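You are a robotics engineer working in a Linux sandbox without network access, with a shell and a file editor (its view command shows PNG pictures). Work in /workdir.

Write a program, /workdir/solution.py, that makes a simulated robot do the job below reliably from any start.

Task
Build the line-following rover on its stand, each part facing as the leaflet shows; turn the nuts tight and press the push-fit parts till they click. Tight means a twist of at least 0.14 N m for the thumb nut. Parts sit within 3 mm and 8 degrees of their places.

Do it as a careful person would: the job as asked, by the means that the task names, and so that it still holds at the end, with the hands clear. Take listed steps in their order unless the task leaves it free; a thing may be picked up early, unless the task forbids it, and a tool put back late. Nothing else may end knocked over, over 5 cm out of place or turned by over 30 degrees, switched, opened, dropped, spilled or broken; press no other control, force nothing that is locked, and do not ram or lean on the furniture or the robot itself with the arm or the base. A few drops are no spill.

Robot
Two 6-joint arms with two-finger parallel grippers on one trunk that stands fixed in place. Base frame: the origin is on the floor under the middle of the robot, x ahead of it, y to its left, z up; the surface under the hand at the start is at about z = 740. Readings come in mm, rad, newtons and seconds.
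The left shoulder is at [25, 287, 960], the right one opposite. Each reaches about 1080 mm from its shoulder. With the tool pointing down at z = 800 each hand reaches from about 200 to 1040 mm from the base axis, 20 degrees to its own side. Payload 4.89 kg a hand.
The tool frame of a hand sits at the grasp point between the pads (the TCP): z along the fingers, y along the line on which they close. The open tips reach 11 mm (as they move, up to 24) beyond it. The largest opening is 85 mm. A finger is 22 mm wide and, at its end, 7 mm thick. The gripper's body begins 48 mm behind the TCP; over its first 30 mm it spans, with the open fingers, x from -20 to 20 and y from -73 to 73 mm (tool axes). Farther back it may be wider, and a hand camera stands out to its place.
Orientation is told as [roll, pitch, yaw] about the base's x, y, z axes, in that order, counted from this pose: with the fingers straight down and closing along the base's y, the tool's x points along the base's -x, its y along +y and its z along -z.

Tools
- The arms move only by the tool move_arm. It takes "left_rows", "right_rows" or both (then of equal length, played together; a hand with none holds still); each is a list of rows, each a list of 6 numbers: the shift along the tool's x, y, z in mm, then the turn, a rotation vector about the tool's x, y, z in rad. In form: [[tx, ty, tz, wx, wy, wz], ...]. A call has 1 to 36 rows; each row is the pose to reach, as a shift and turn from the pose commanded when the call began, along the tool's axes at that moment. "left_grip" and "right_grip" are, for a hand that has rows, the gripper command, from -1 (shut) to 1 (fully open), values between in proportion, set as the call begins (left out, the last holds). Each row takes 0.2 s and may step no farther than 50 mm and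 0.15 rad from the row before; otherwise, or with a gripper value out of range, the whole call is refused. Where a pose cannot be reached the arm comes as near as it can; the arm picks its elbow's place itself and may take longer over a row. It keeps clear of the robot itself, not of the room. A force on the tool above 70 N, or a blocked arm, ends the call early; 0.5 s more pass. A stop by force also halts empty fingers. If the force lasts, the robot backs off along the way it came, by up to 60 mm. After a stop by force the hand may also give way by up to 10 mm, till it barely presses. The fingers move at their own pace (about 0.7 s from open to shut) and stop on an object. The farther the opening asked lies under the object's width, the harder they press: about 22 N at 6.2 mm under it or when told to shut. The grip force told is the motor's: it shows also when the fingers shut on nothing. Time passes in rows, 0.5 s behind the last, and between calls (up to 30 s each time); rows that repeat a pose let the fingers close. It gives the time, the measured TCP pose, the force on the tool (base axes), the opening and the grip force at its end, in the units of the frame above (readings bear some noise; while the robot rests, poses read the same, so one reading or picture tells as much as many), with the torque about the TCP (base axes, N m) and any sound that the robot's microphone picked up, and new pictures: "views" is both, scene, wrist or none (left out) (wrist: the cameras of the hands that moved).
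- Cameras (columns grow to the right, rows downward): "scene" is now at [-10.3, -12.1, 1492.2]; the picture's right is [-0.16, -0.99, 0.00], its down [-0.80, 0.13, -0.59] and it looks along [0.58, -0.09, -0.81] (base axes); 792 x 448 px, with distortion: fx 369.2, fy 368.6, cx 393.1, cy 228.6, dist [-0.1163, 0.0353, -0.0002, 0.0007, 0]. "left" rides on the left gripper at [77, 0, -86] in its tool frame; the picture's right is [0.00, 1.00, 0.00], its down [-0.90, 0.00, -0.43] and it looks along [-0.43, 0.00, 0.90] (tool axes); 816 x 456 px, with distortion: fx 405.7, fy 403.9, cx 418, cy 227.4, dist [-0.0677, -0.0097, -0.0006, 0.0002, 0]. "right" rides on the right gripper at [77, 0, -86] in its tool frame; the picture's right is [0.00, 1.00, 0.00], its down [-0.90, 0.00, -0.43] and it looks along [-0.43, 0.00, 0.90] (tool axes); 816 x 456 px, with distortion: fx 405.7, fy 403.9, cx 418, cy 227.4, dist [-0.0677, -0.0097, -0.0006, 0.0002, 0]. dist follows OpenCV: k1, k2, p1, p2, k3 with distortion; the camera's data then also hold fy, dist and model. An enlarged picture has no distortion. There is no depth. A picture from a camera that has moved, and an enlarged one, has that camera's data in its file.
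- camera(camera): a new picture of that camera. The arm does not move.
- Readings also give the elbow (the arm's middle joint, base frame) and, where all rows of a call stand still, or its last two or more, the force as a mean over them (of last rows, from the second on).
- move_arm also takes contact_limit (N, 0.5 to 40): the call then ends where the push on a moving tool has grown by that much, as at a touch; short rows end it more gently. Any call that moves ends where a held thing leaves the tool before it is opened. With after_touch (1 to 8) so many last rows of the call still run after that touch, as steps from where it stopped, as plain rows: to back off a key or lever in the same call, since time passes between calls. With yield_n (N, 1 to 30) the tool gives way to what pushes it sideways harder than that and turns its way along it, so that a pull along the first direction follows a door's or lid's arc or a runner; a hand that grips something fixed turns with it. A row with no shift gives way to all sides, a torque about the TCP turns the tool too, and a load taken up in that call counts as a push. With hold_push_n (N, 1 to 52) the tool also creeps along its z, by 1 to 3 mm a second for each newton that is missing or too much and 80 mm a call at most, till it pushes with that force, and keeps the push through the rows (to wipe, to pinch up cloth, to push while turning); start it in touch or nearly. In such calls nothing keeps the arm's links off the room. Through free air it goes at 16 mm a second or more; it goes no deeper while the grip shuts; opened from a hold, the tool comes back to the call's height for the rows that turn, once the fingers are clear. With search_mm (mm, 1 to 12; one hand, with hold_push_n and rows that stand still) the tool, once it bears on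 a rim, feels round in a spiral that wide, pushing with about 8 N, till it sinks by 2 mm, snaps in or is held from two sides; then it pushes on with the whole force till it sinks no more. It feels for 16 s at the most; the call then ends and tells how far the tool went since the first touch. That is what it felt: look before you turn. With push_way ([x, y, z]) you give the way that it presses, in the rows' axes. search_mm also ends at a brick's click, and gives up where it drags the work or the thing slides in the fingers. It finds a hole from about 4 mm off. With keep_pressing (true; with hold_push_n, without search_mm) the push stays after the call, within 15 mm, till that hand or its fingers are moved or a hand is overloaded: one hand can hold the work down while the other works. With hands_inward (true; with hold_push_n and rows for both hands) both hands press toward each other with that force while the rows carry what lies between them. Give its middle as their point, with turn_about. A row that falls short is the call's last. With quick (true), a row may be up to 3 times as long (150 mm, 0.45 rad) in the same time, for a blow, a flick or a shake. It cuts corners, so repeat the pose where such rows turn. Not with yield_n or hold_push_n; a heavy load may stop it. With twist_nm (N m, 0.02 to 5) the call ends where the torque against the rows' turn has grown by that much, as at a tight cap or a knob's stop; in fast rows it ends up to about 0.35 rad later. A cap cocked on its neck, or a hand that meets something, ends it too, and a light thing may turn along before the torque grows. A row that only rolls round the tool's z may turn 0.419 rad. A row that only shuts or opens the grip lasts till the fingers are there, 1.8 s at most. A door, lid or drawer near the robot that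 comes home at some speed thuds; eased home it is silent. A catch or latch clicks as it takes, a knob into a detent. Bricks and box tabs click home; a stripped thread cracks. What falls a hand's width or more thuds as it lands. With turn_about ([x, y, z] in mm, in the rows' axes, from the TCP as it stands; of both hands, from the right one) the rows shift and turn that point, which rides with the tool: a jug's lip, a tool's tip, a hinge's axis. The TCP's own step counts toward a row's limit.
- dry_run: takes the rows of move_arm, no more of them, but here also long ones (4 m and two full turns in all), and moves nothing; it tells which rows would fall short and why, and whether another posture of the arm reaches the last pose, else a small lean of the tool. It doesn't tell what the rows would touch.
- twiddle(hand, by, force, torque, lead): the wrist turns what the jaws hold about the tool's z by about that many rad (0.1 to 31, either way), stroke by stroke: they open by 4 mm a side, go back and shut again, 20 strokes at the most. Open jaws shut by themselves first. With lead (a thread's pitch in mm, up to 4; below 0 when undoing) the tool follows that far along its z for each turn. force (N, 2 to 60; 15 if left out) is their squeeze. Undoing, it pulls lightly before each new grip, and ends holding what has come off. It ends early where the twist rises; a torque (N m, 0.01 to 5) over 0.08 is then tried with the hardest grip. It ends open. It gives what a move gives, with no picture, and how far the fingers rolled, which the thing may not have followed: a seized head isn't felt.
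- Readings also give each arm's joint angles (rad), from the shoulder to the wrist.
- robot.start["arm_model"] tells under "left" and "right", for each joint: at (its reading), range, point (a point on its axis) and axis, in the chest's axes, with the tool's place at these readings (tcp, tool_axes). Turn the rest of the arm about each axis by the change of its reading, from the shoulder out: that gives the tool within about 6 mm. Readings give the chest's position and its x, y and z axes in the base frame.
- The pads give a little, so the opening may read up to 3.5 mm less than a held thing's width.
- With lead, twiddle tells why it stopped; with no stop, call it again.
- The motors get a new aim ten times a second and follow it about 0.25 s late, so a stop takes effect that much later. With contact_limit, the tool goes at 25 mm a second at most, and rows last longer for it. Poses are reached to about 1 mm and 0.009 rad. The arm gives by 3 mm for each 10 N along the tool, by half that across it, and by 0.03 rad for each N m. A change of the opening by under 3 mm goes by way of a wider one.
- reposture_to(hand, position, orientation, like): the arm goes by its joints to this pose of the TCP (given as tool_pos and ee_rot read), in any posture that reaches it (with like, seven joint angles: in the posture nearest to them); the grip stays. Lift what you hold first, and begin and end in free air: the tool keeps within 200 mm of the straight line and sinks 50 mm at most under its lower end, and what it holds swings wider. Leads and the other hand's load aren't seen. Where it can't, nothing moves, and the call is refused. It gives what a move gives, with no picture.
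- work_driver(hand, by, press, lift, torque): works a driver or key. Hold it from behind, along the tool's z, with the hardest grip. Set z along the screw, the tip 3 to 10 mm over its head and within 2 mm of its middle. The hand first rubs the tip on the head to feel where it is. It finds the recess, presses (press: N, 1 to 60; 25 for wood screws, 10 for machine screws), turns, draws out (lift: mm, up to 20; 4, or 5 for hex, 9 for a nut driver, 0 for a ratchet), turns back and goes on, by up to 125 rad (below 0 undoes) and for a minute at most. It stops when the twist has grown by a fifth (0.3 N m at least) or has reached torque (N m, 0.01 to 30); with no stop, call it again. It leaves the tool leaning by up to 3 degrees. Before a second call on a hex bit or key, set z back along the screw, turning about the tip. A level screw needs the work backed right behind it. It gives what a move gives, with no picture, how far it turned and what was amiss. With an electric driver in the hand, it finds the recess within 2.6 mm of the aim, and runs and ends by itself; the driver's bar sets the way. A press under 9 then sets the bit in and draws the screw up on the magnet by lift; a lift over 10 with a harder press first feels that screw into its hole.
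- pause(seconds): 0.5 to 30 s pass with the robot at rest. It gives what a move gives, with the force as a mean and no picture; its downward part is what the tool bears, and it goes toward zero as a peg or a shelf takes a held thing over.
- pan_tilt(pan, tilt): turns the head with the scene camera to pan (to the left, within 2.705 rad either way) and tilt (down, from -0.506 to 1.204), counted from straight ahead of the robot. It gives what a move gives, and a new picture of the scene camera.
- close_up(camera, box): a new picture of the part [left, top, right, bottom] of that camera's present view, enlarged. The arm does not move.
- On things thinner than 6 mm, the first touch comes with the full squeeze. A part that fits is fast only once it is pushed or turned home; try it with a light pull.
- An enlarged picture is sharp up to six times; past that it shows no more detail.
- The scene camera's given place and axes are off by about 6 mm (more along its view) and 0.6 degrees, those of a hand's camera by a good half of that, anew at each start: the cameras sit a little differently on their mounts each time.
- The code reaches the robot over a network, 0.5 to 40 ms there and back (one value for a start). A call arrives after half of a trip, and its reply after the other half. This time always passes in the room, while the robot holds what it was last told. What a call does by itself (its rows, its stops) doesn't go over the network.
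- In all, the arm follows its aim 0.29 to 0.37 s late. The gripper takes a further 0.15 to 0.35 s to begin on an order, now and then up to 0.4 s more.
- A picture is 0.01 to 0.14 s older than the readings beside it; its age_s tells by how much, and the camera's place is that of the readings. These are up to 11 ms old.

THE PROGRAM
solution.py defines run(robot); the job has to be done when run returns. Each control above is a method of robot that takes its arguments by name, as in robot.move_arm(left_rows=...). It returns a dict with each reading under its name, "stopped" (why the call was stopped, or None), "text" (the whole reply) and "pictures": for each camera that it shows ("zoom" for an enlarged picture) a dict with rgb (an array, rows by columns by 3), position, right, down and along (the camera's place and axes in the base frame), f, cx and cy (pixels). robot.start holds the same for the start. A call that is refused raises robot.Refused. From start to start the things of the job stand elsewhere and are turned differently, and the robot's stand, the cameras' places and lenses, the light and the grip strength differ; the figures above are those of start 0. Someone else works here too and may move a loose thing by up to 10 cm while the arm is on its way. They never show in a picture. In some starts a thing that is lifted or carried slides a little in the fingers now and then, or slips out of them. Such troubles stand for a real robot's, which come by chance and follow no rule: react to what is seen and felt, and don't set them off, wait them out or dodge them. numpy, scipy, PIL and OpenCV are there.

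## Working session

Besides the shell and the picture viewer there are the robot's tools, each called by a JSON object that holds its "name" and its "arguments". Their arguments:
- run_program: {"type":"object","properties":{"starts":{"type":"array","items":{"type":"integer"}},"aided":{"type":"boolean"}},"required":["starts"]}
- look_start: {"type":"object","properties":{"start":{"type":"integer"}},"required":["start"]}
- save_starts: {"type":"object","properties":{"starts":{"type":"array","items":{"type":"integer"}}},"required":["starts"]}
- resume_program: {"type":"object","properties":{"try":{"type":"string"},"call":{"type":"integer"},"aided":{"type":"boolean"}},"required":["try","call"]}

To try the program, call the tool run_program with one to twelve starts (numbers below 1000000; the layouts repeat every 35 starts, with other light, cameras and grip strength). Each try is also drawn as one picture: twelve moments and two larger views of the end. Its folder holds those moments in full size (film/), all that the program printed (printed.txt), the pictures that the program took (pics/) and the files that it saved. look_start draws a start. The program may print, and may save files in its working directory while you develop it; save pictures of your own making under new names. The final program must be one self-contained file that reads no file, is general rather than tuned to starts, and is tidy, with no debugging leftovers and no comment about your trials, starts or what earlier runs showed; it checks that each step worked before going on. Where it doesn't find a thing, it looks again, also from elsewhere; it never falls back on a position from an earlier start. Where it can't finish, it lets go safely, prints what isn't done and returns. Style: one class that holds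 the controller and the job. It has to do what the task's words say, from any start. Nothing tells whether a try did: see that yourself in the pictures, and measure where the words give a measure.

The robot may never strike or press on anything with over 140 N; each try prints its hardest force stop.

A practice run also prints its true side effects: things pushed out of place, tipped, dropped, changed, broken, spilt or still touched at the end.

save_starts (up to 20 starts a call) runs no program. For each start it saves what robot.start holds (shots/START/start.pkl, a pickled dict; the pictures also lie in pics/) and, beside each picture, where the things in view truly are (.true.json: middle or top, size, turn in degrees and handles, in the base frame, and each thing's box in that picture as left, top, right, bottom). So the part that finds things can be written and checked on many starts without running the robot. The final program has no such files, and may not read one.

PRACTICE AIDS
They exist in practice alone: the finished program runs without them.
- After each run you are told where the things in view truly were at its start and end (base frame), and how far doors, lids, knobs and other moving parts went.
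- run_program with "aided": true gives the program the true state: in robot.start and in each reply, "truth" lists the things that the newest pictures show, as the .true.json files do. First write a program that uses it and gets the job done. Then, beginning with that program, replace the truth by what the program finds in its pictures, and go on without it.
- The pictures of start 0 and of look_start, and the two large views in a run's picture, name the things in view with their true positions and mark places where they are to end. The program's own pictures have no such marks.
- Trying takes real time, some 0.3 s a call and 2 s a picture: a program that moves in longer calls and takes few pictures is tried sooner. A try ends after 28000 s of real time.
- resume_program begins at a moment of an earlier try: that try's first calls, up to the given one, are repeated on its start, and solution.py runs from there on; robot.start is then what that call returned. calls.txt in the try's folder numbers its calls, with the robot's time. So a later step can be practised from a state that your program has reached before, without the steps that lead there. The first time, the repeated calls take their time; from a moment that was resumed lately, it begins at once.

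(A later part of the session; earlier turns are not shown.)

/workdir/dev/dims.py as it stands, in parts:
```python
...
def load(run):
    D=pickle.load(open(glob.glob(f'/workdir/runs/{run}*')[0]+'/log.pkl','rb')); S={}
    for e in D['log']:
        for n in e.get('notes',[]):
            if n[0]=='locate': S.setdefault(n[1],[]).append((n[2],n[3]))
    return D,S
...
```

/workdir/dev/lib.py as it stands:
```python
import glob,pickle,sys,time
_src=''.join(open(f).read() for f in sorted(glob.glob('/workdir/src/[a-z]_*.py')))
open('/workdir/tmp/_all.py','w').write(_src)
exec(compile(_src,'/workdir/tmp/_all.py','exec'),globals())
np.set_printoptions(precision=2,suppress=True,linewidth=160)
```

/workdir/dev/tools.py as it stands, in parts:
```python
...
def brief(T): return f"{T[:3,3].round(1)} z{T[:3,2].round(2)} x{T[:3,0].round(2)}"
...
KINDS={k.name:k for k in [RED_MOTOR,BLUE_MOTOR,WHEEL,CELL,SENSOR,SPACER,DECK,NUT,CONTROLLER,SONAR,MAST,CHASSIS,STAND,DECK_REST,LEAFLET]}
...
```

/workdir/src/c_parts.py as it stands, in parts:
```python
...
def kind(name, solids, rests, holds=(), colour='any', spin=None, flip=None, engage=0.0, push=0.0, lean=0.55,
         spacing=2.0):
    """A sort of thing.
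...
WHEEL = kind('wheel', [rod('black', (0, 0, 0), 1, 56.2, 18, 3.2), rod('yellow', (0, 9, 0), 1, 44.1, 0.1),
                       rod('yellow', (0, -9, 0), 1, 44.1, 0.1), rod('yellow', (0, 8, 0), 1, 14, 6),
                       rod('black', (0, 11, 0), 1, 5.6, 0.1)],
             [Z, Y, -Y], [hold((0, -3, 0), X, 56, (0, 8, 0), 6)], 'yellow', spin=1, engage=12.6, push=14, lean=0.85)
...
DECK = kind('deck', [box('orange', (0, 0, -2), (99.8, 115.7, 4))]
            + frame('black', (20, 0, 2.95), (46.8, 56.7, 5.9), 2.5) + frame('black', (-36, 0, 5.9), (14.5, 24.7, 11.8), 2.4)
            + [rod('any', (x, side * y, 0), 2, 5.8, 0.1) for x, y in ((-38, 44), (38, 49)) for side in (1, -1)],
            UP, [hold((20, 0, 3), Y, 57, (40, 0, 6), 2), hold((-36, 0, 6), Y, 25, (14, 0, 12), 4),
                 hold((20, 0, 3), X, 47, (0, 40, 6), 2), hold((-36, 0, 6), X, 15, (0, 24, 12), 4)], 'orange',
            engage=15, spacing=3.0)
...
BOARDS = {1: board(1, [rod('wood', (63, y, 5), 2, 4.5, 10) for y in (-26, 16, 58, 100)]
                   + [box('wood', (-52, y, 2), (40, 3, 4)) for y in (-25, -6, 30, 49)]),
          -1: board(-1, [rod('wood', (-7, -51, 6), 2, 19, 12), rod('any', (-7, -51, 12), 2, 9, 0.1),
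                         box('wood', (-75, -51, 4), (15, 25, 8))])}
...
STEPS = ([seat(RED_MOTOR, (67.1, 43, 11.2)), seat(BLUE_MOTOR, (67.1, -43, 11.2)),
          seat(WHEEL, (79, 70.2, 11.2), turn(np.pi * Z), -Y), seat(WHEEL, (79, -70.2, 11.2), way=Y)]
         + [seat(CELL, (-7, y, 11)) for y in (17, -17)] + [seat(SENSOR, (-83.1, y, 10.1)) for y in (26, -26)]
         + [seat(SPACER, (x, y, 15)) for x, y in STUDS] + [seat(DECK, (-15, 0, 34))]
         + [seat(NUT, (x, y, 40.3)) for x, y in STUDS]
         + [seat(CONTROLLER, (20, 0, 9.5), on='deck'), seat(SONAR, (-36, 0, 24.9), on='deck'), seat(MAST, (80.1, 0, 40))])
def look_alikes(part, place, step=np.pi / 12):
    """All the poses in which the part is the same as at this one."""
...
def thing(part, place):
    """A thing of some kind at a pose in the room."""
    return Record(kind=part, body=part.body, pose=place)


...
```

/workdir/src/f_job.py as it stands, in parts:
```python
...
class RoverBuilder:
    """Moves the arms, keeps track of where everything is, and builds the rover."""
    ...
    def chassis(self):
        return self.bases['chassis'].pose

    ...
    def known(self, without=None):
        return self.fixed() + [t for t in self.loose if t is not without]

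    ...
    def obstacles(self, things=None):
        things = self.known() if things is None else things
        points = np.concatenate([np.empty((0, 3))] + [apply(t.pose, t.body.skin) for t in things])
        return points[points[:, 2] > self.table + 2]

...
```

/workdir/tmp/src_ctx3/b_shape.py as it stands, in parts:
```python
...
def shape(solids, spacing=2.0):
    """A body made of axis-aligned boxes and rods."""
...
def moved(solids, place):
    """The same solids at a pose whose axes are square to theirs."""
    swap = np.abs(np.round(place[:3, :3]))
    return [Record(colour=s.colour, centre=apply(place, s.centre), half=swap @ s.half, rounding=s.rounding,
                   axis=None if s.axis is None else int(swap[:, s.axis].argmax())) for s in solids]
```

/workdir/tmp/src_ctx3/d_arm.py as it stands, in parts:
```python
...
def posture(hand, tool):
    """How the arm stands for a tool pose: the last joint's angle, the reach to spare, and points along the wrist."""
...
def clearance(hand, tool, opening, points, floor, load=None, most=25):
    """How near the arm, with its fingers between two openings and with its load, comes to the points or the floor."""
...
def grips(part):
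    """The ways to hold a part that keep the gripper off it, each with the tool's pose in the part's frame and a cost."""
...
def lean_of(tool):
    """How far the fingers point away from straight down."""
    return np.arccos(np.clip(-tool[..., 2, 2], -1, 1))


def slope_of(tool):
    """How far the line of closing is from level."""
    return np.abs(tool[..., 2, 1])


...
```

```bash
cd /workdir && sed -e 's/  */ /g' runs/017_start2/trace.txt | cut -c1-330 | grep -v "locate.*True\| plan \| take "
```

```text
[ 83s c72] == 0 red motor
[ 125s c88] aim held [ 0.55 -0.05 -0.99 0.06 -0.11 -0.09] base [-0.48 0.28 0.25 0. -0.13 -0.03] view 3
[ 136s c94] adv 5.5 [-0.6 0.2 7.3] 1.9:0!touch [-0. -0.4 1.9] F [-0.6, 1.1, 0.2] w 20.9
[ 138s c95] adv 22 [-0. -0.4 1.9] 0.8:-1!snap!touch [-0.6 -0.1 0.8] F [0.5, 0.4, -1.1] w 20.9
[ 139s c96] start (array([-0.32, -0.07, -1.98]), array([ 0.02, 0.02, -0.01]), '')
[ 157s c105] yaw 0.4:-0.06 0.8:-0.15 1.2:-0.32 1.2:-0.28 1.5:-0.55 1.8:-0.66 2.0:-0.67 2.4:-0.88 2.6:-1.02 F [-0.2 3.87 -2.81] T [ 0.15 0. -1.02]
[ 160s c106] back [ 0.26 -0.41 -2.02] [-0.09 -0.06 0.06] [ 0.6 -0.2 1.1 0.29 -0. 0.29]
[ 190s c120] push -y 0.0:0 0.8:-2 1.0:-4 1.2:-6 1.2:-7 1.7:-9 1.7:-9 2.2:-11 2.4:-14 2.4:-15 2.5:-18 2.6:-20 2.7:-23 2.8:-25 F [ 1.86 25.4 3.34] T [ 0.42 0.04 -0.55]
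[ 192s c121] back [-0.04 0.37 -0.63] [-0.16 -0.04 0.01] [ 0.3 -0.1 -1.1 -0.06 -0.06 -0.06]
[ 217s c134] push +x 0.1:0 0.1:-0 0.6:-2 0.7:-6 0.8:-7 0.8:-10 1.0:-13 1.1:-16 1.1:-16 1.3:-19 1.4:-21 1.5:-21 1.6:-25 F [-24.61 0.64 3.74] T [-0.18 0.37 -0.23]
[ 219s c135] back [-0.19 0.25 -1.61] [-0.08 -0.05 0.01] [-0.5 -0.1 0.3 0.06 0.06 0.06]
[ 224s c139] seated view 4 [ 0.15 -0.52 0.22 -0.34 -0.22 -0.43] clicked True
[ 224s c139] == 1 blue motor
[ 280s c157] aim held [ 0.3 -0.02 -0.79 -0.11 -0.18 -0.28] base [-0.12 -0.29 -0.16 -0.09 -0.01 -0.17] view 8
[ 291s c163] adv 5.5 [-0.1 0.5 7.1] 1.2:0 [-0.3 0.3 1.2] F [0.4, 0.6, 0.3] w 20.8
[ 304s c169] adv 22 [-0.3 0.3 1.2] 1.2:1!touch 1.0:2 1.0:3 0.2:3!snap 0.2:4 0.2:1 [-0.4 0.5 0.2] F [0.3, -1.2, 1.2] w 20.8
[ 310s c173] seated view 9 [-0.08 0.34 0.07 0.29 -0.15 -0.24] clicked True
[ 310s c173] == 2 wheel
[ 351s c188] aim held [-1.56 -0.02 0.17 0.01 -2.63 -0.14] base [ 0.03 0.37 0.24 0.01 -0.07 0.21] view 13
[ 362s c192] adv 5.5 [-0.2 14.5 0. ] 5.5:1 [0.6 5.5 0.4] F [1.1, 0.5, -1.3] w 54.7
[ 366s c193] adv 14 [0.6 5.5 0.4] -0.4:-1!snap!touch [ 0.5 -0.4 -0.6] F [-0.6, -1.0, -1.3] w 54.7
[ 368s c194] start (array([-1.03, -0.66, -1.04]), array([-0.08, -0.01, -0.07]), '')
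[ 382s c200] pull 0.7:-0 1.4:-1 1.5:-2 1.8:-5 1.9:-6 4.9:-0!pop F [ 0.1 -0.24 -0.39] T [ 0.02 -0.02 0. ]
[ 385s c201] back [0.34 0.87 0.16] [ 0.03 -0.01 0.02] [-0.2 1.2 0. 0.4 -0. 0.46]
[ 390s c204] resnap ['-2', '-2!snap'] [ 0.34 1.77 -0.66] 
[ 407s c212] down 0.1:-2 0.1:-2 0.1:-3 0.1:-6 0.2:-8 0.2:-7 0.2:-10 0.3:-10 F [-1.21 4.09 9.88] T [-0.19 0.08 -0.2 ]
[ 409s c213] back [-0.05 0.78 -0.63] [-0.03 0.03 -0.18] [-0.5 0.2 0.1 0.11 -0. -0.06]
[ 415s c216] x 0.6:-1 1.0:-2 2.2:-4!pop F [-3.99 1.89 0.14] T [ 0.02 0.09 -0.15]
[ 418s c217] back [0.77 0.84 1.67] [-0.01 0.01 0.06] [ 0.2 -0.9 0.5 -0. -0. 0.4]
[ 435s c225] resnap ['-0', '-2', '-5', '-5', '-8', '-9', '-8'] [2.12 0.19 2.36] 
[ 457s c235] yaw 0.6:0.03 0.6:0.02 1.1:-0.02 1.6:-0.16 1.8:-0.21 2.0:-0.46 2.0:-0.46 2.2:-0.75 2.3:-0.85 2.7:-0.91 F [-1.92 6.29 3.78] T [ 0.05 0.09 -0.91]
[ 460s c236] back [0.61 0.59 1.99] [-0.1 0.03 0.02] [ 0.3 0.2 -0.4 -0.23 -0.29 -0.04]
[ 481s c246] roll 0.5:-0.01 0.8:-0.08 1.2:-0.09 1.9:-0.10 2.2:-0.12 2.6:-0.06 3.1:-0.18 3.6:-0.12 3.8:-0.20 4.5:-0.20 F [-0.52 -1.7 3.25] T [-0.2 0.05 0.01]
[ 483s c247] back [ 0.18 -0.37 0.1 ] [-0.02 0.01 -0.02] [ 0.3 0. 0.3 -0. 0.11 -0.12]
[ 517s c263] push 0.4:-1 0.7:-2 0.8:-3 1.2:-6 1.2:-6 1.4:-9 1.6:-10 1.9:-12 2.0:-12 2.3:-15 2.7:-18 2.8:-18 2.9:-21 3.0:-23 3.0:-23 3.2:-26 F [ 2.05 25.77 1.34] T [ 0.54 -0.03 -0.51]
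[ 520s c264] back [3.51 2.5 0.18] [ 0.01 -0.09 0.06] [-0.1 -1.5 -0.2 0. -0.23 0.13]
[ 526s c268] NOT SEATED view 14 [ 0.94 -2.22 -1.05 -8.36 0.01 2.98] clicked True
[ 526s c268] FINISH FAILED view 14
[ 564s c285] aim held [ 0.08 -0.04 -0.17 -0.16 -0.88 0.59] base [ 0.12 -1.08 0.05 0.01 -0.01 0.05] view 18
[ 566s c286] . {'contact_limit': 6} d [ 0.6 19.1 2.8] F [0.3, -0.5, 1.0] w 54.8 ['touch']
[ 575s c290] adv 5.5 [ 0.6 19.1 2.8] 6.4:-1!touch 6.5:-0 6.1:1 5.7:1 [0.3 5.7 3.2] F [-0.1, 1.4, 3.4] w 54.8
[ 597s c301] adv 14 [0.3 5.7 3.2] -3.7:1!touch -3.7:3 -3.8:3 -3.9:5 -3.9:5 -4.1:9 -4.2:11 -4.4:11 -4.5:15 -4.1:5 -3.8:2 [ 1. -3.8 3. ] F [0.2, 1.0, -1.0] w 54.8
[ 598s c302] start (array([-0.05, 0.82, -0.92]), array([0.06, 0. , 0. ]), '')
[ 625s c318] pull 0.0:1 1.0:-0 2.0:-0 2.0:0 3.2:-0 3.2:-0 4.2:-1 5.5:-1 6.3:-1 6.3:-1 7.7:-2 7.7:-0 8.0:-2 8.3:-3 10.0:-0 10.0:0 F [0.18 0.23 1.55] T [-0.02 -0.05 0.02]
[ 628s c319] back [0.62 3.04 1.19] [ 0.07 0.02 -0.05] [-1.4 0. -0.1 0.11 0. -0. ]
[ 643s c327] down 0.3:-2 0.3:-2 0.5:-5 0.6:-6 0.8:-8 0.9:-8 1.6:-10 1.6:-8 F [0.43 1.41 8.1 ] T [-0.34 -0.01 -0.01]
[ 644s c328] back [2.23 0.16 1.26] [-0.04 -0.03 0.04] [ 0.5 0.4 -0.8 -0.17 -0. 0.17]
[ 662s c340] x 0.9:-0 2.0:-0 2.1:-0 3.0:-0 3.5:-3 4.0:-6 4.3:-7 4.5:-7 4.8:-7 7.8:-8 7.8:-1 8.5:-1 F [-1.47 0.5 2.86] T [-0.06 -0.05 -0.06]
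[ 664s c341] back [1.32 2.24 0.93] [ 0.03 -0.05 -0.02] [ 0.7 -0.2 0.2 0.06 -0.11 -0.08]
[ 685s c353] yaw 0.5:-0.10 0.4:-0.07 1.2:-0.02 1.7:-0.05 2.1:-0.11 2.4:-0.10 2.8:-0.09 3.1:-0.21 3.6:-0.17 4.0:-0.21 4.8:-0.21 4.8:-0.19 F [-1.9 6.76 0.46] T [ 0.15 -0.01 -0.19]
[ 687s c354] back [ 0.81 2.7 -0.54] [ 0.13 -0.02 -0.03] [ 0. -0.2 0.2 0.11 0.11 -0.09]
[ 701s c364] roll 0.2:0.02 0.6:-0.02 1.0:-0.05 1.2:-0.14 2.3:0.05 2.8:-0.01 3.1:-0.01 3.8:0.03 4.1:0.05 4.7:0.05 F [3.61 2.92 0.11] T [ 0.05 -0.05 0.08]
[ 703s c365] back [ 4.77 6.58 -2.01] [ 0.26 -0.19 -0.13] [-0.2 2. -1.4 0.57 -0.5 -0.09]
[ 726s c375] push 0.1:-8 0.3:-10 0.3:-11 0.5:-13 0.5:-14 0.6:-17 0.7:-20 0.8:-20 0.9:-22 1.3:-24 F [ 1.64 24.43 -0.38] T [ 0.59 -0.05 -0.37]
[ 728s c376] back [ 4.72 8.72 -1.97] [ 0.21 -0.16 -0.17] [ 0.2 -0.3 0.3 -0. -0. 0.06]
[ 734s c380] NOT SEATED view 19 [ 1.04 -0.48 -0.23 -8.96 -0. 1.36] clicked True
[ 734s c380] FINISH FAILED view 19
[ 788s c401] aim held [-0.3 -0.06 -0.01 -0.01 1.42 0.23] base [ 1.54 -0.21 -0.04 0.04 0.03 -0.99] view 24
[ 790s c402] . {'contact_limit': 6} d [ 0.8 16.8 1.8] F [-0.2, -0.3, -0.1] w 55.2 ['touch']
[ 804s c409] adv 5.5 [ 0.8 16.8 1.8] 8.9:-0!touch 9.3:0 8.1:0 7.4:1 7.4:1 6.5:1 5.6:0 [1.1 5.6 2.7] F [0.4, -0.4, 0.1] w 55.2
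[ 839s c429] adv 14 [1.1 5.6 2.7] 3.0:-2!touch 2.3:-1 2.3:-1 1.3:1 0.5:0 -0.5:-0 -1.4:0 -1.6:2 -1.7:3 -1.8:6 -1.9:5 -2.2:8 -2.2:8 -2.3:11 -2.3:11 -2.4:14 -2.5:14 -2.2:6 -2.0:3 -1.9:1 [ 0.6 -1.9 1.2] F [-0.2, 0.4, -0.5] w 55.2
[ 840s c430] start (array([-0.24, 0.65, -0.49]), array([0.02, 0.02, 0.04]), '')
[ 857s c443] pull 0.0:1 0.8:0 1.9:-0 2.0:0 2.7:0 2.7:-0 4.0:0 4.6:-1 5.1:-2 5.3:-3 5.4:-5 5.6:-8 8.3:-1!pop F [-0.65 -0.99 -0.71] T [0. 0.02 0.04]
[ 859s c444] back [-1.65 5.8 -2.18] [ 0.18 0.04 -0.08] !snap [-0.6 2. -1. 0.52 0.11 0. ]
[ 874s c452] down -0.1:2 0.1:0 0.2:0 1.0:-1 1.3:-1 1.5:-2 1.9:-3 2.0:-3 F [-1.8 6.46 3.05] T [ 0.05 0.06 -0.07]
[ 877s c453] back [-1.4 5.37 -2.41] [ 0.17 0.05 -0.02] [ 0.1 -0.4 -0.1 -0.12 -0.06 -0. ]
[ 902s c465] x 0.3:-3 0.5:-3 0.9:-7 1.1:-10 1.2:-10 1.3:-12 1.5:-13 1.9:-15 2.7:-15 3.2:-15 3.7:-15 4.3:-16 F [-16.31 6.37 8.12] T [-0.14 0.32 -0.32]
[ 904s c466] back [1.91 1.88 3.78] [-0.1 -0.07 0.04] [ 1.2 -1.4 3.8 -0.58 -0.45 0.11]
[ 920s c478] yaw 0.4:-0.07 0.9:-0.07 0.8:-0.09 1.6:0.00 2.2:0.04 2.8:0.00 3.3:0.04 3.4:0.02 3.8:-0.07 4.0:-0.17 4.3:-0.39 4.5:-0.41 F [-5.34 6.7 0.87] T [ 0.13 0.06 -0.41]
[ 922s c479] back [ 2.47 8.53 -0.77] [ 0.2 -0.09 0.14] [ 0.9 1.4 -2.1 0.57 0.11 0.4 ]
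[ 935s c489] roll 0.4:0.19 0.7:0.16 0.9:0.09 1.7:0.14 1.9:0.04 2.5:0.08 2.6:0.08 3.2:0.08 3.8:0.02 4.1:-0.09 F [-1.1 1.89 2.46] T [-0.09 -0.03 0.04]
[ 936s c490] back [ 0.11 5.07 -2.1 ] [0.22 0.03 0.05] [-0.8 0. -0.7 0.12 0.34 -0.51]
[ 953s c501] push 0.0:-5 0.2:-10 0.2:-10 0.3:-14 0.3:-13 0.4:-17 0.5:-19 0.5:-19 0.7:-22 0.9:-24 0.9:-24 F [ 0.36 24.08 1.05] T [ 0.53 -0.02 0.15]
[ 955s c502] back [ 1.76 6.4 -2.61] [ 0.22 -0.03 0.12] [ 0.1 -0.2 0.4 -0. -0.06 0.11]
[ 960s c506] NOT SEATED view 25 [-0.43 -0.69 -0.49 -7.23 0.12 1.41] clicked True
[ 960s c506] FINISH FAILED view 25
[1007s c522] aim held [ 0.05 0.04 0.11 0. 1.17 -0.27] base [ 1.65 -0.78 0.24 0.12 -0.13 1.48] view 30
[1024s c533] adv 5.5 [-0.2 14.6 -1.2] 8.1:-1!touch 8.4:1 8.4:0 7.7:2 6.3:2 5.8:2 [ 0.7 5.8 -0.2] F [-0.1, 2.3, 3.7] w 55.9
[1047s c546] adv 14 [ 0.7 5.8 -0.2] -0.9:0!touch -0.8:0 -1.8:0 -2.1:3 -2.2:5 -2.2:6 -2.4:8 -2.4:8 -2.6:12 -2.7:12 -2.8:15 -2.3:5 -2.2:2 [ 0.4 -2.2 -1.8] F [-0.3, 2.3, -1.1] w 55.7
[1049s c547] start (array([-0.89, 1.2 , -1.63]), array([ 0.05, -0.01, 0. ]), '')
[1071s c562] pull 0.1:1 1.3:0 1.3:-0 2.1:0 3.1:0 4.0:-1 4.0:-1 4.7:-2 5.5:-1 5.5:-1 6.6:-4 6.7:-4 6.8:-6 7.2:-7 10.3:-0!pop F [-1.12 -0.14 -0.7 ] T [ 0. 0.02 -0.03]
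[1073s c563] back [-0.36 1.94 -0.34] [ 0.06 0.03 -0.01] [-0.8 0.5 0.4 -0. -0. 0.11]
[1086s c571] resnap ['-4', '-6', '-6', '-9', '-11', '-12', '-15'] [-0.67 5.13 -0.44] 
[1100s c579] down 0.1:0 1.5:0!snap 1.8:1 1.9:0 2.3:-1 2.4:-1 2.6:-1 3.1:-3 F [-0.8 4.48 3.15] T [-0.04 0.06 -0.21]
[1102s c580] back [ 0.15 0.19 -0.86] [0.05 0.01 0.02] [-0.1 0.4 -0.3 -0.23 0. 0. ]
[1121s c592] x 0.4:-2 0.4:-3 0.6:-6 0.6:-7 0.9:-10 1.2:-10 1.6:-12 2.2:-13 2.7:-15 2.9:-16 3.4:-18 3.8:-17 F [-17.4 3.39 7.47] T [-0.2 0.31 -0.33]
[1123s c593] back [0.56 2.64 2.98] [-0.06 -0.03 0.08] [ 2.2 0. 2. -0.11 -0.29 0.22]
[1141s c605] yaw 0.1:0.05 0.7:0.10 1.1:-0.01 1.7:0.03 2.1:-0.12 2.1:-0.05 2.9:-0.08 3.2:-0.11 3.4:-0.20 3.8:-0.34 4.2:-0.34 4.5:-0.41 F [-5.56 6.15 0.89] T [ 0.11 0.06 -0.41]
[1144s c606] back [ 0.92 3.11 -0.77] [ 0.09 -0.02 0.05] [-1.3 0.6 -1.4 0.29 0.06 -0.11]
[1160s c616] roll 0.6:0.05 0.6:0.03 1.2:0.03 1.8:0.04 2.4:0.04 2.5:0.09 3.0:-0.01 3.4:-0.06 4.0:-0.06 4.3:-0.06 F [0.47 0.45 3.64] T [-0.06 -0.08 -0.02]
[1161s c617] back [-1.39 4.61 1.87] [ 0.09 -0.02 0.03] [-0.2 -0.1 0.1 0.23 0.23 0.01]
[1181s c630] push 0.0:-6 0.2:-8 0.2:-8 0.3:-11 0.4:-13 0.5:-14 0.6:-16 0.8:-19 0.8:-19 0.8:-19 1.0:-21 1.0:-22 1.3:-24 F [-1.5 23.99 4.39] T [ 0.44 -0.03 0.1 ]
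[1183s c631] back [1.92 3.05 2.04] [ 0.01 -0.05 0.08] [-0.1 -0.4 -0.1 -0.17 -0.11 0.05]
[1188s c635] NOT SEATED view 31 [-0. -2.08 -1.21 -8.78 -0.08 0.05] clicked True
[1188s c635] FINISH FAILED view 31
[1188s c635] STEP FAILED
[1192s c637] cpu {'travel': 3, 'look': 4, 'go_and_look': 4, 'locate': 30, 'plan_seating': 15, 'grasp': 2, 'do': 54}
```

```bash
cd /workdir
cat > dev/off.py <<'E'
"""offline builder from a run's saved state"""
import glob,json,pickle,time,os
exec(open('/workdir/dev/tools.py').read())
KINDS.update({'b1':BOARDS[1],'b-1':BOARDS[-1]})
np.set_printoptions(precision=2,suppress=True,linewidth=200)
def offline(run,n):
    run=glob.glob(f'/workdir/runs/{run}*')[0]; S=json.load(open(run+'/states.json'))[str(n)]
    s=RoverBuilder(Record(start={})); up=lambda p: thing(KINDS[p[0]],np.array(p[1]))
    s.table=S['table']; s.mounts={h:np.array(m) for h,m in S['mounts'].items()}; s.bases={k:up(p) for k,p in S['bases'].items()}
    s.furniture=[up(p) for p in S['furniture']]; s.loose=[up(p) for p in S['loose']]; s.to_do=list(STEPS[S['n']:])
    for st in STEPS[:S['n']]:
        if st.kind is not DECK:
            base=s.bases[st.on]; base.body=shape(base.body.solids+moved(st.kind.body.solids,st.pose),base.body.spacing)
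    return s
def log(run): return pickle.load(open(glob.glob(f'/workdir/runs/{run}*')[0]+'/log.pkl','rb'))
E
cat > tmp/t7.py <<'E'
exec(open('/workdir/dev/off.py').read())
s=offline('016_start2',3)
for t in s.known(): print(t.kind.name,brief(t.pose))
w=[t for t in s.loose if t.kind is WHEEL][0]; st=STEPS[3]
for g in grips(WHEEL):
    for P in look_alikes(WHEEL,st.pose):
        T=s.chassis@P@g.tool
        if lean_of(T)<0.3 and slope_of(T)<0.05 and g.cost<0.1:
            print(brief(T),[(t.kind.name,round(c,1)) for t in s.known(w) if (c:=clearance('right',T,(56,60.5),s.obstacles([t]),740))<5],posture('right',T).spare)
E
python tmp/t7.py | cut -c1-200
```

```text
chassis [585.2  89.5 772.3] z[-0.  0.  1.] x[ 1.   -0.01  0.  ]
leaflet [855.6 -25.5 872.5] z[ 0.5  -0.14  0.85] x[ 0.83 -0.2  -0.52]
stand [585.   89.8 771.9] z[-0.  0.  1.] x[ 1. -0. -0.]
board [535.2 334.9 747.9] z[-0.  0.  1.] x[ 1. -0.  0.]
board [ 534.9 -155.1  747.5] z[0. 0. 1.] x[ 1. -0. -0.]
deck rest [811.  269.5 746.7] z[ 0. -0.  1.] x[-0.96  0.28  0.  ]
deck [838.1 352.7 751.1] z[0.04 0.1  0.99] x[-0.78  0.63 -0.04]
controller [ 627.8 -360.2  750. ] z[-0.01  0.01  1.  ] x[-0.61 -0.79 -0.  ]
sonar [ 687.6 -235.   765.8] z[ 0.01 -0.01  1.  ] x[ 0.67 -0.74 -0.01]
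wheel [589.8 -66.8 775.3] z[0.   0.03 1.  ] x[ 1. -0. -0.]
cell [460.2 480.7 754.4] z[0.31 0.2  0.93] x[ 0.07 -0.98  0.19]
cell [427.2 180.6 749. ] z[ 0. -0.  1.] x[ 0.9  -0.43 -0.  ]
mast [689.1 -22.5 779.6] z[-0.   -0.01  1.  ] x[ 1.   -0.01  0.  ]
line sensor [ 408.8 -165.3  747.6] z[-0.95 -0.32  0.01] x[ 0.32 -0.95  0.  ]
line sensor [558.9 403.6 759.1] z[0.   0.03 1.  ] x[-0.98  0.19 -0.01]
thumb nut [ 538.5 -249.7  755.3] z[ 0.06 -0.07  1.  ] x[ 1.    0.03 -0.06]
thumb nut [ 551.5 -321.1  747.1] z[-0.02  0.07  1.  ] x[1.   0.01 0.02]
thumb nut [ 475.5 -138.1  754.7] z[ 0.03 -0.02  1.  ] x[ 1.   -0.07 -0.03]
thumb nut [ 682.5 -169.8  750. ] z[ 0.15 -0.42 -0.9 ] x[-0.99  0.02 -0.17]
spacer [401.  312.1 755.4] z[ 0.01 -0.01  1.  ] x[ 1.   -0.04 -0.01]
spacer [395.7 250.5 755.1] z[ 0. -0.  1.] x[ 1.   -0.07 -0.  ]
spacer [426.8  34.4 755.4] z[ 0.   -0.01  1.  ] x[ 1.    0.02 -0.  ]
spacer [453.4  83.1 755.2] z[ 0.01 -0.01  1.  ] x[ 1.   -0.01 -0.01]
[663.5  12.2 797. ] z[ 0.01  0.26 -0.97] x[-0.01 -0.97 -0.26] [('chassis', np.float64(5.0)), ('mast', np.float64(-0.5))] 219.34278951640363
[663.5  15.7 797.5] z[ 0. -0. -1.] x[-0.01 -1.    0.  ] [('chassis', np.float64(2.3))] 180.12240690786098
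[663.5  19.2 797. ] z[ 0.   -0.26 -0.97] x[-0.01 -0.97  0.26] [('chassis', np.float64(-5.3))] 137.28072418860097
[663.5  19.2 797. ] z[ 0.   -0.26 -0.97] x[ 0.01  0.97 -0.26] [('chassis', np.float64(-5.3))] 137.28072418860097
[663.5  15.7 797.5] z[ 0. -0. -1.] x[ 0.01  1.   -0.  ] [('chassis', np.float64(2.3))] 180.12240690786098
[663.5  12.2 797. ] z[ 0.01  0.26 -0.97] x[0.01 0.97 0.26] [('chassis', np.float64(5.0)), ('mast', np.float64(-0.5))] 219.3427895164033
[663.5  12.2 797. ] z[ 0.01  0.26 -0.97] x[-0.01 -0.97 -0.26] [('chassis', np.float64(5.0)), ('mast', np.float64(-0.5))] 219.3427895164034
[663.5  15.7 797.5] z[ 0. -0. -1.] x[-0.01 -1.    0.  ] [('chassis', np.float64(2.3))] 180.12240690786098
[663.5  19.2 797. ] z[ 0.   -0.26 -0.97] x[-0.01 -0.97  0.26] [('chassis', np.float64(-5.3))] 137.28072418860097
[663.5  19.2 797. ] z[ 0.   -0.26 -0.97] x[ 0.01  0.97 -0.26] [('chassis', np.float64(-5.3))] 137.28072418860097
[663.5  15.7 797.5] z[ 0. -0. -1.] x[ 0.01  1.   -0.  ] [('chassis', np.float64(2.3))] 180.12240690786098
[663.5  12.2 797. ] z[ 0.01  0.26 -0.97] x[0.01 0.97 0.26] [('chassis', np.float64(5.0)), ('mast', np.float64(-0.5))] 219.3427895164034
```

```bash
cd /workdir && grep -rh -i "dry\|short" runs/00[2-8]*/printed.txt | cut -c1-420 | head -14; grep -n "dry_run" -r dev tmp/*.py runs/00*/solution.py | head -5
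```

```text
short left (array([-85.95,  -2.  ,   1.31]), array([ 0.0038, -0.002 ,  0.0008]))
short right (array([-121.35,   -0.3 ,   -0.69]), array([-0.0019, -0.005 ,  0.0026]))
short left (array([-19.05,   1.2 ,  -1.09]), array([ 0.   , -0.003,  0.   ]))
short right (array([-36.55,  -1.9 ,   0.21]), array([ 0.   , -0.005,  0.002]))
short left (array([-31.15,  -3.2 ,  -1.89]), array([ 0.   , -0.001,  0.   ]))
short right (array([-26.95,   0.  ,   0.81]), array([-0.0029, -0.003 ,  0.0009]))
```

```bash
cd /workdir && cat > tmp/t7.py <<'E'
exec(open('/workdir/dev/off.py').read())
import collections
for n in range(20):
    T={}
    for f in glob.glob(f'shots/{n}/pics/*.true.json'):
        d=json.load(open(f)); d=d if isinstance(d,list) else d.get('things',d)
        for t in d: T[(t['name'],tuple(t.get('middle',t.get('top'))))]=t
    w=[k[1] for k in T if 'wheel' in k[0] and 'rover' in k[0]]
    c=np.mean(w,0)-(5,0,0) if len(w)==2 else None
    far=max((np.hypot(k[1][0]-60,abs(k[1][1])-420),k[0],k[1]) for k in T if any(x in k[0] for x in('motor','spacer','deck','nut','cell','sensor','module','mast')))
    print(n,c,len(T),far[1:],round(far[0]))
E
python tmp/t7.py; head -3 runs/016_start3/trace.txt; cat runs/016_start4/trace.txt | head
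```

```text
[  40s c22] cpu {}
[  39s c21] cpu {}Traceback (most recent call last):
  File "/workdir/tmp/t7.py", line 7, in <module>
    for t in d: T[(t['name'],tuple(t.get('middle',t.get('top'))))]=t
                             ~~~~~^^^^^^^^^^^^^^^^^^^^^^^^^^^^^^
TypeError: 'NoneType' object is not iterable
```

```bash
cd /workdir && head -c 500 shots/3/pics/000_scene.true.json; echo; cat > dev/truth.py <<'E'
import glob,json,numpy as np
def truth(n):
    T={}
    for f in glob.glob(f'/workdir/shots/{n}/pics/*.true.json'):
        d=json.load(open(f)); d=d if isinstance(d,list) else list(d.values())[0]
        for t in d:
            p=t.get('middle') or t.get('top')
            if p: T[(t['name'],tuple(p))]=t
    return T
E
cat > tmp/t7.py <<'E'
exec(open('/workdir/dev/truth.py').read())
for n in range(20):
    T=truth(n)
    w=[k[1] for k in T if 'wheel' in k[0] and 'rover' in k[0]]
    c=np.mean(w,0)-(5,0,0) if len(w)==2 else None
    far=max((np.hypot(k[1][0]-60,abs(k[1][1])-420),k[0],k[1]) for k in T if any(x in k[0] for x in('motor','spacer','deck','nut','cell','sensor','module','mast')))
    print(n,c,len(T),far[1:],round(far[0]))
E
python tmp/t7.py
```

```text
{"time_s": 0.0, "things": [{"name": "long spacer", "centre": [840.0, 514.0, 755.0], "size": [12.0, 12.0, 30.0], "yaw": -66.0, "tilt": 0, "foot_top_z": [740.0, 770.0], "box": [277, 186, 283, 195]}, {"name": "long spacer", "centre": [586.0, 173.0, 755.0], "size": [12.0, 12.0, 30.0], "yaw": -90.0, "tilt": 0, "foot_top_z": [740.0, 770.0], "box": [364, 261, 369, 271]}, {"name": "long spacer", "centre": [566.0, 506.0, 755.0], "size": [12.0, 12.0, 30.0], "yaw": 109.0, "tilt": 0, "foot_top_z": [740.0, 7Traceback (most recent call last):
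  File "/workdir/tmp/t7.py", line 3, in <module>
    T=truth(n)
  File "<string>", line 6, in truth
TypeError: 'float' object is not iterable
```

```bash
cd /workdir && cat > dev/truth.py <<'E'
import glob,json,numpy as np
def truth(n):
    T={}
    for f in glob.glob(f'/workdir/shots/{n}/pics/*.true.json'):
        for t in json.load(open(f))['things']: T[(t['name'],tuple(t['centre']))]=t
    return T
E
python tmp/t7.py
```

```text
0 [585. -10. 776.] 16 ('top deck', (841.0, 284.0, 755.0)) 793
1 [685. -10. 776.] 16 ('top deck', (933.0, 190.0, 757.0)) 903
2 [585.  90. 776.] 16 ('top deck', (838.0, 353.0, 755.0)) 781
3 [735. 140. 776.] 16 ('top deck', (998.0, 359.0, 755.0)) 940
4 [684.   39.5 776. ] 16 ('long spacer', (899.0, 146.0, 755.0)) 883
5 [585. -60. 776.] 16 ('top deck', (791.0, 106.0, 758.0)) 796
6 [577.5 -57.  776. ] 16 ('long spacer', (843.0, 217.0, 755.0)) 809
7 [685. -10. 776.] 16 ('long spacer', (856.0, 57.0, 755.0)) 875
8 [569.  -9. 776.] 16 ('long spacer', (878.0, 184.0, 755.0)) 851
9 [635.  90. 776.] 16 ('long spacer', (873.0, 312.0, 755.0)) 820
10 [635. -10. 776.] 16 ('gear motor', (903.0, 254.0, 751.0)) 859
11 [744.5 -16.  776. ] 16 ('top deck', (945.0, 321.0, 754.0)) 891
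12 [641.5  86.5 776. ] 16 ('top deck', (881.0, 261.0, 758.0)) 836
13 [743.   -6.5 776. ] 16 ('battery cell', (981.0, 195.0, 749.0)) 948
14 [686.5  46.5 776. ] 16 ('top deck', (931.0, 265.0, 757.0)) 885
15 [746.  -66.5 776. ] 16 ('top deck', (1012.0, 89.0, 755.0)) 1008
16 [728.5 -61.  776. ] 16 ('top deck', (928.0, 259.0, 755.0)) 883
17 [786. 143. 776.] 16 ('top deck', (969.0, 395.0, 760.0)) 909
18 [682.5  79.  776. ] 16 ('top deck', (984.0, 247.0, 756.0)) 940
19 [743.  -10.5 776. ] 16 ('top deck', (954.0, 269.0, 755.0)) 907
```

```bash
cd /workdir && ls && wc -l src/*
```

```text
dev
pics
runs
shots
show_truth.py
solution.py
src
start0
tmp
   66 src/a_geom.py
  149 src/b_shape.py
  163 src/c_parts.py
  144 src/d_arm.py
  378 src/e_vision.py
  736 src/f_job.py
 1636 total
```

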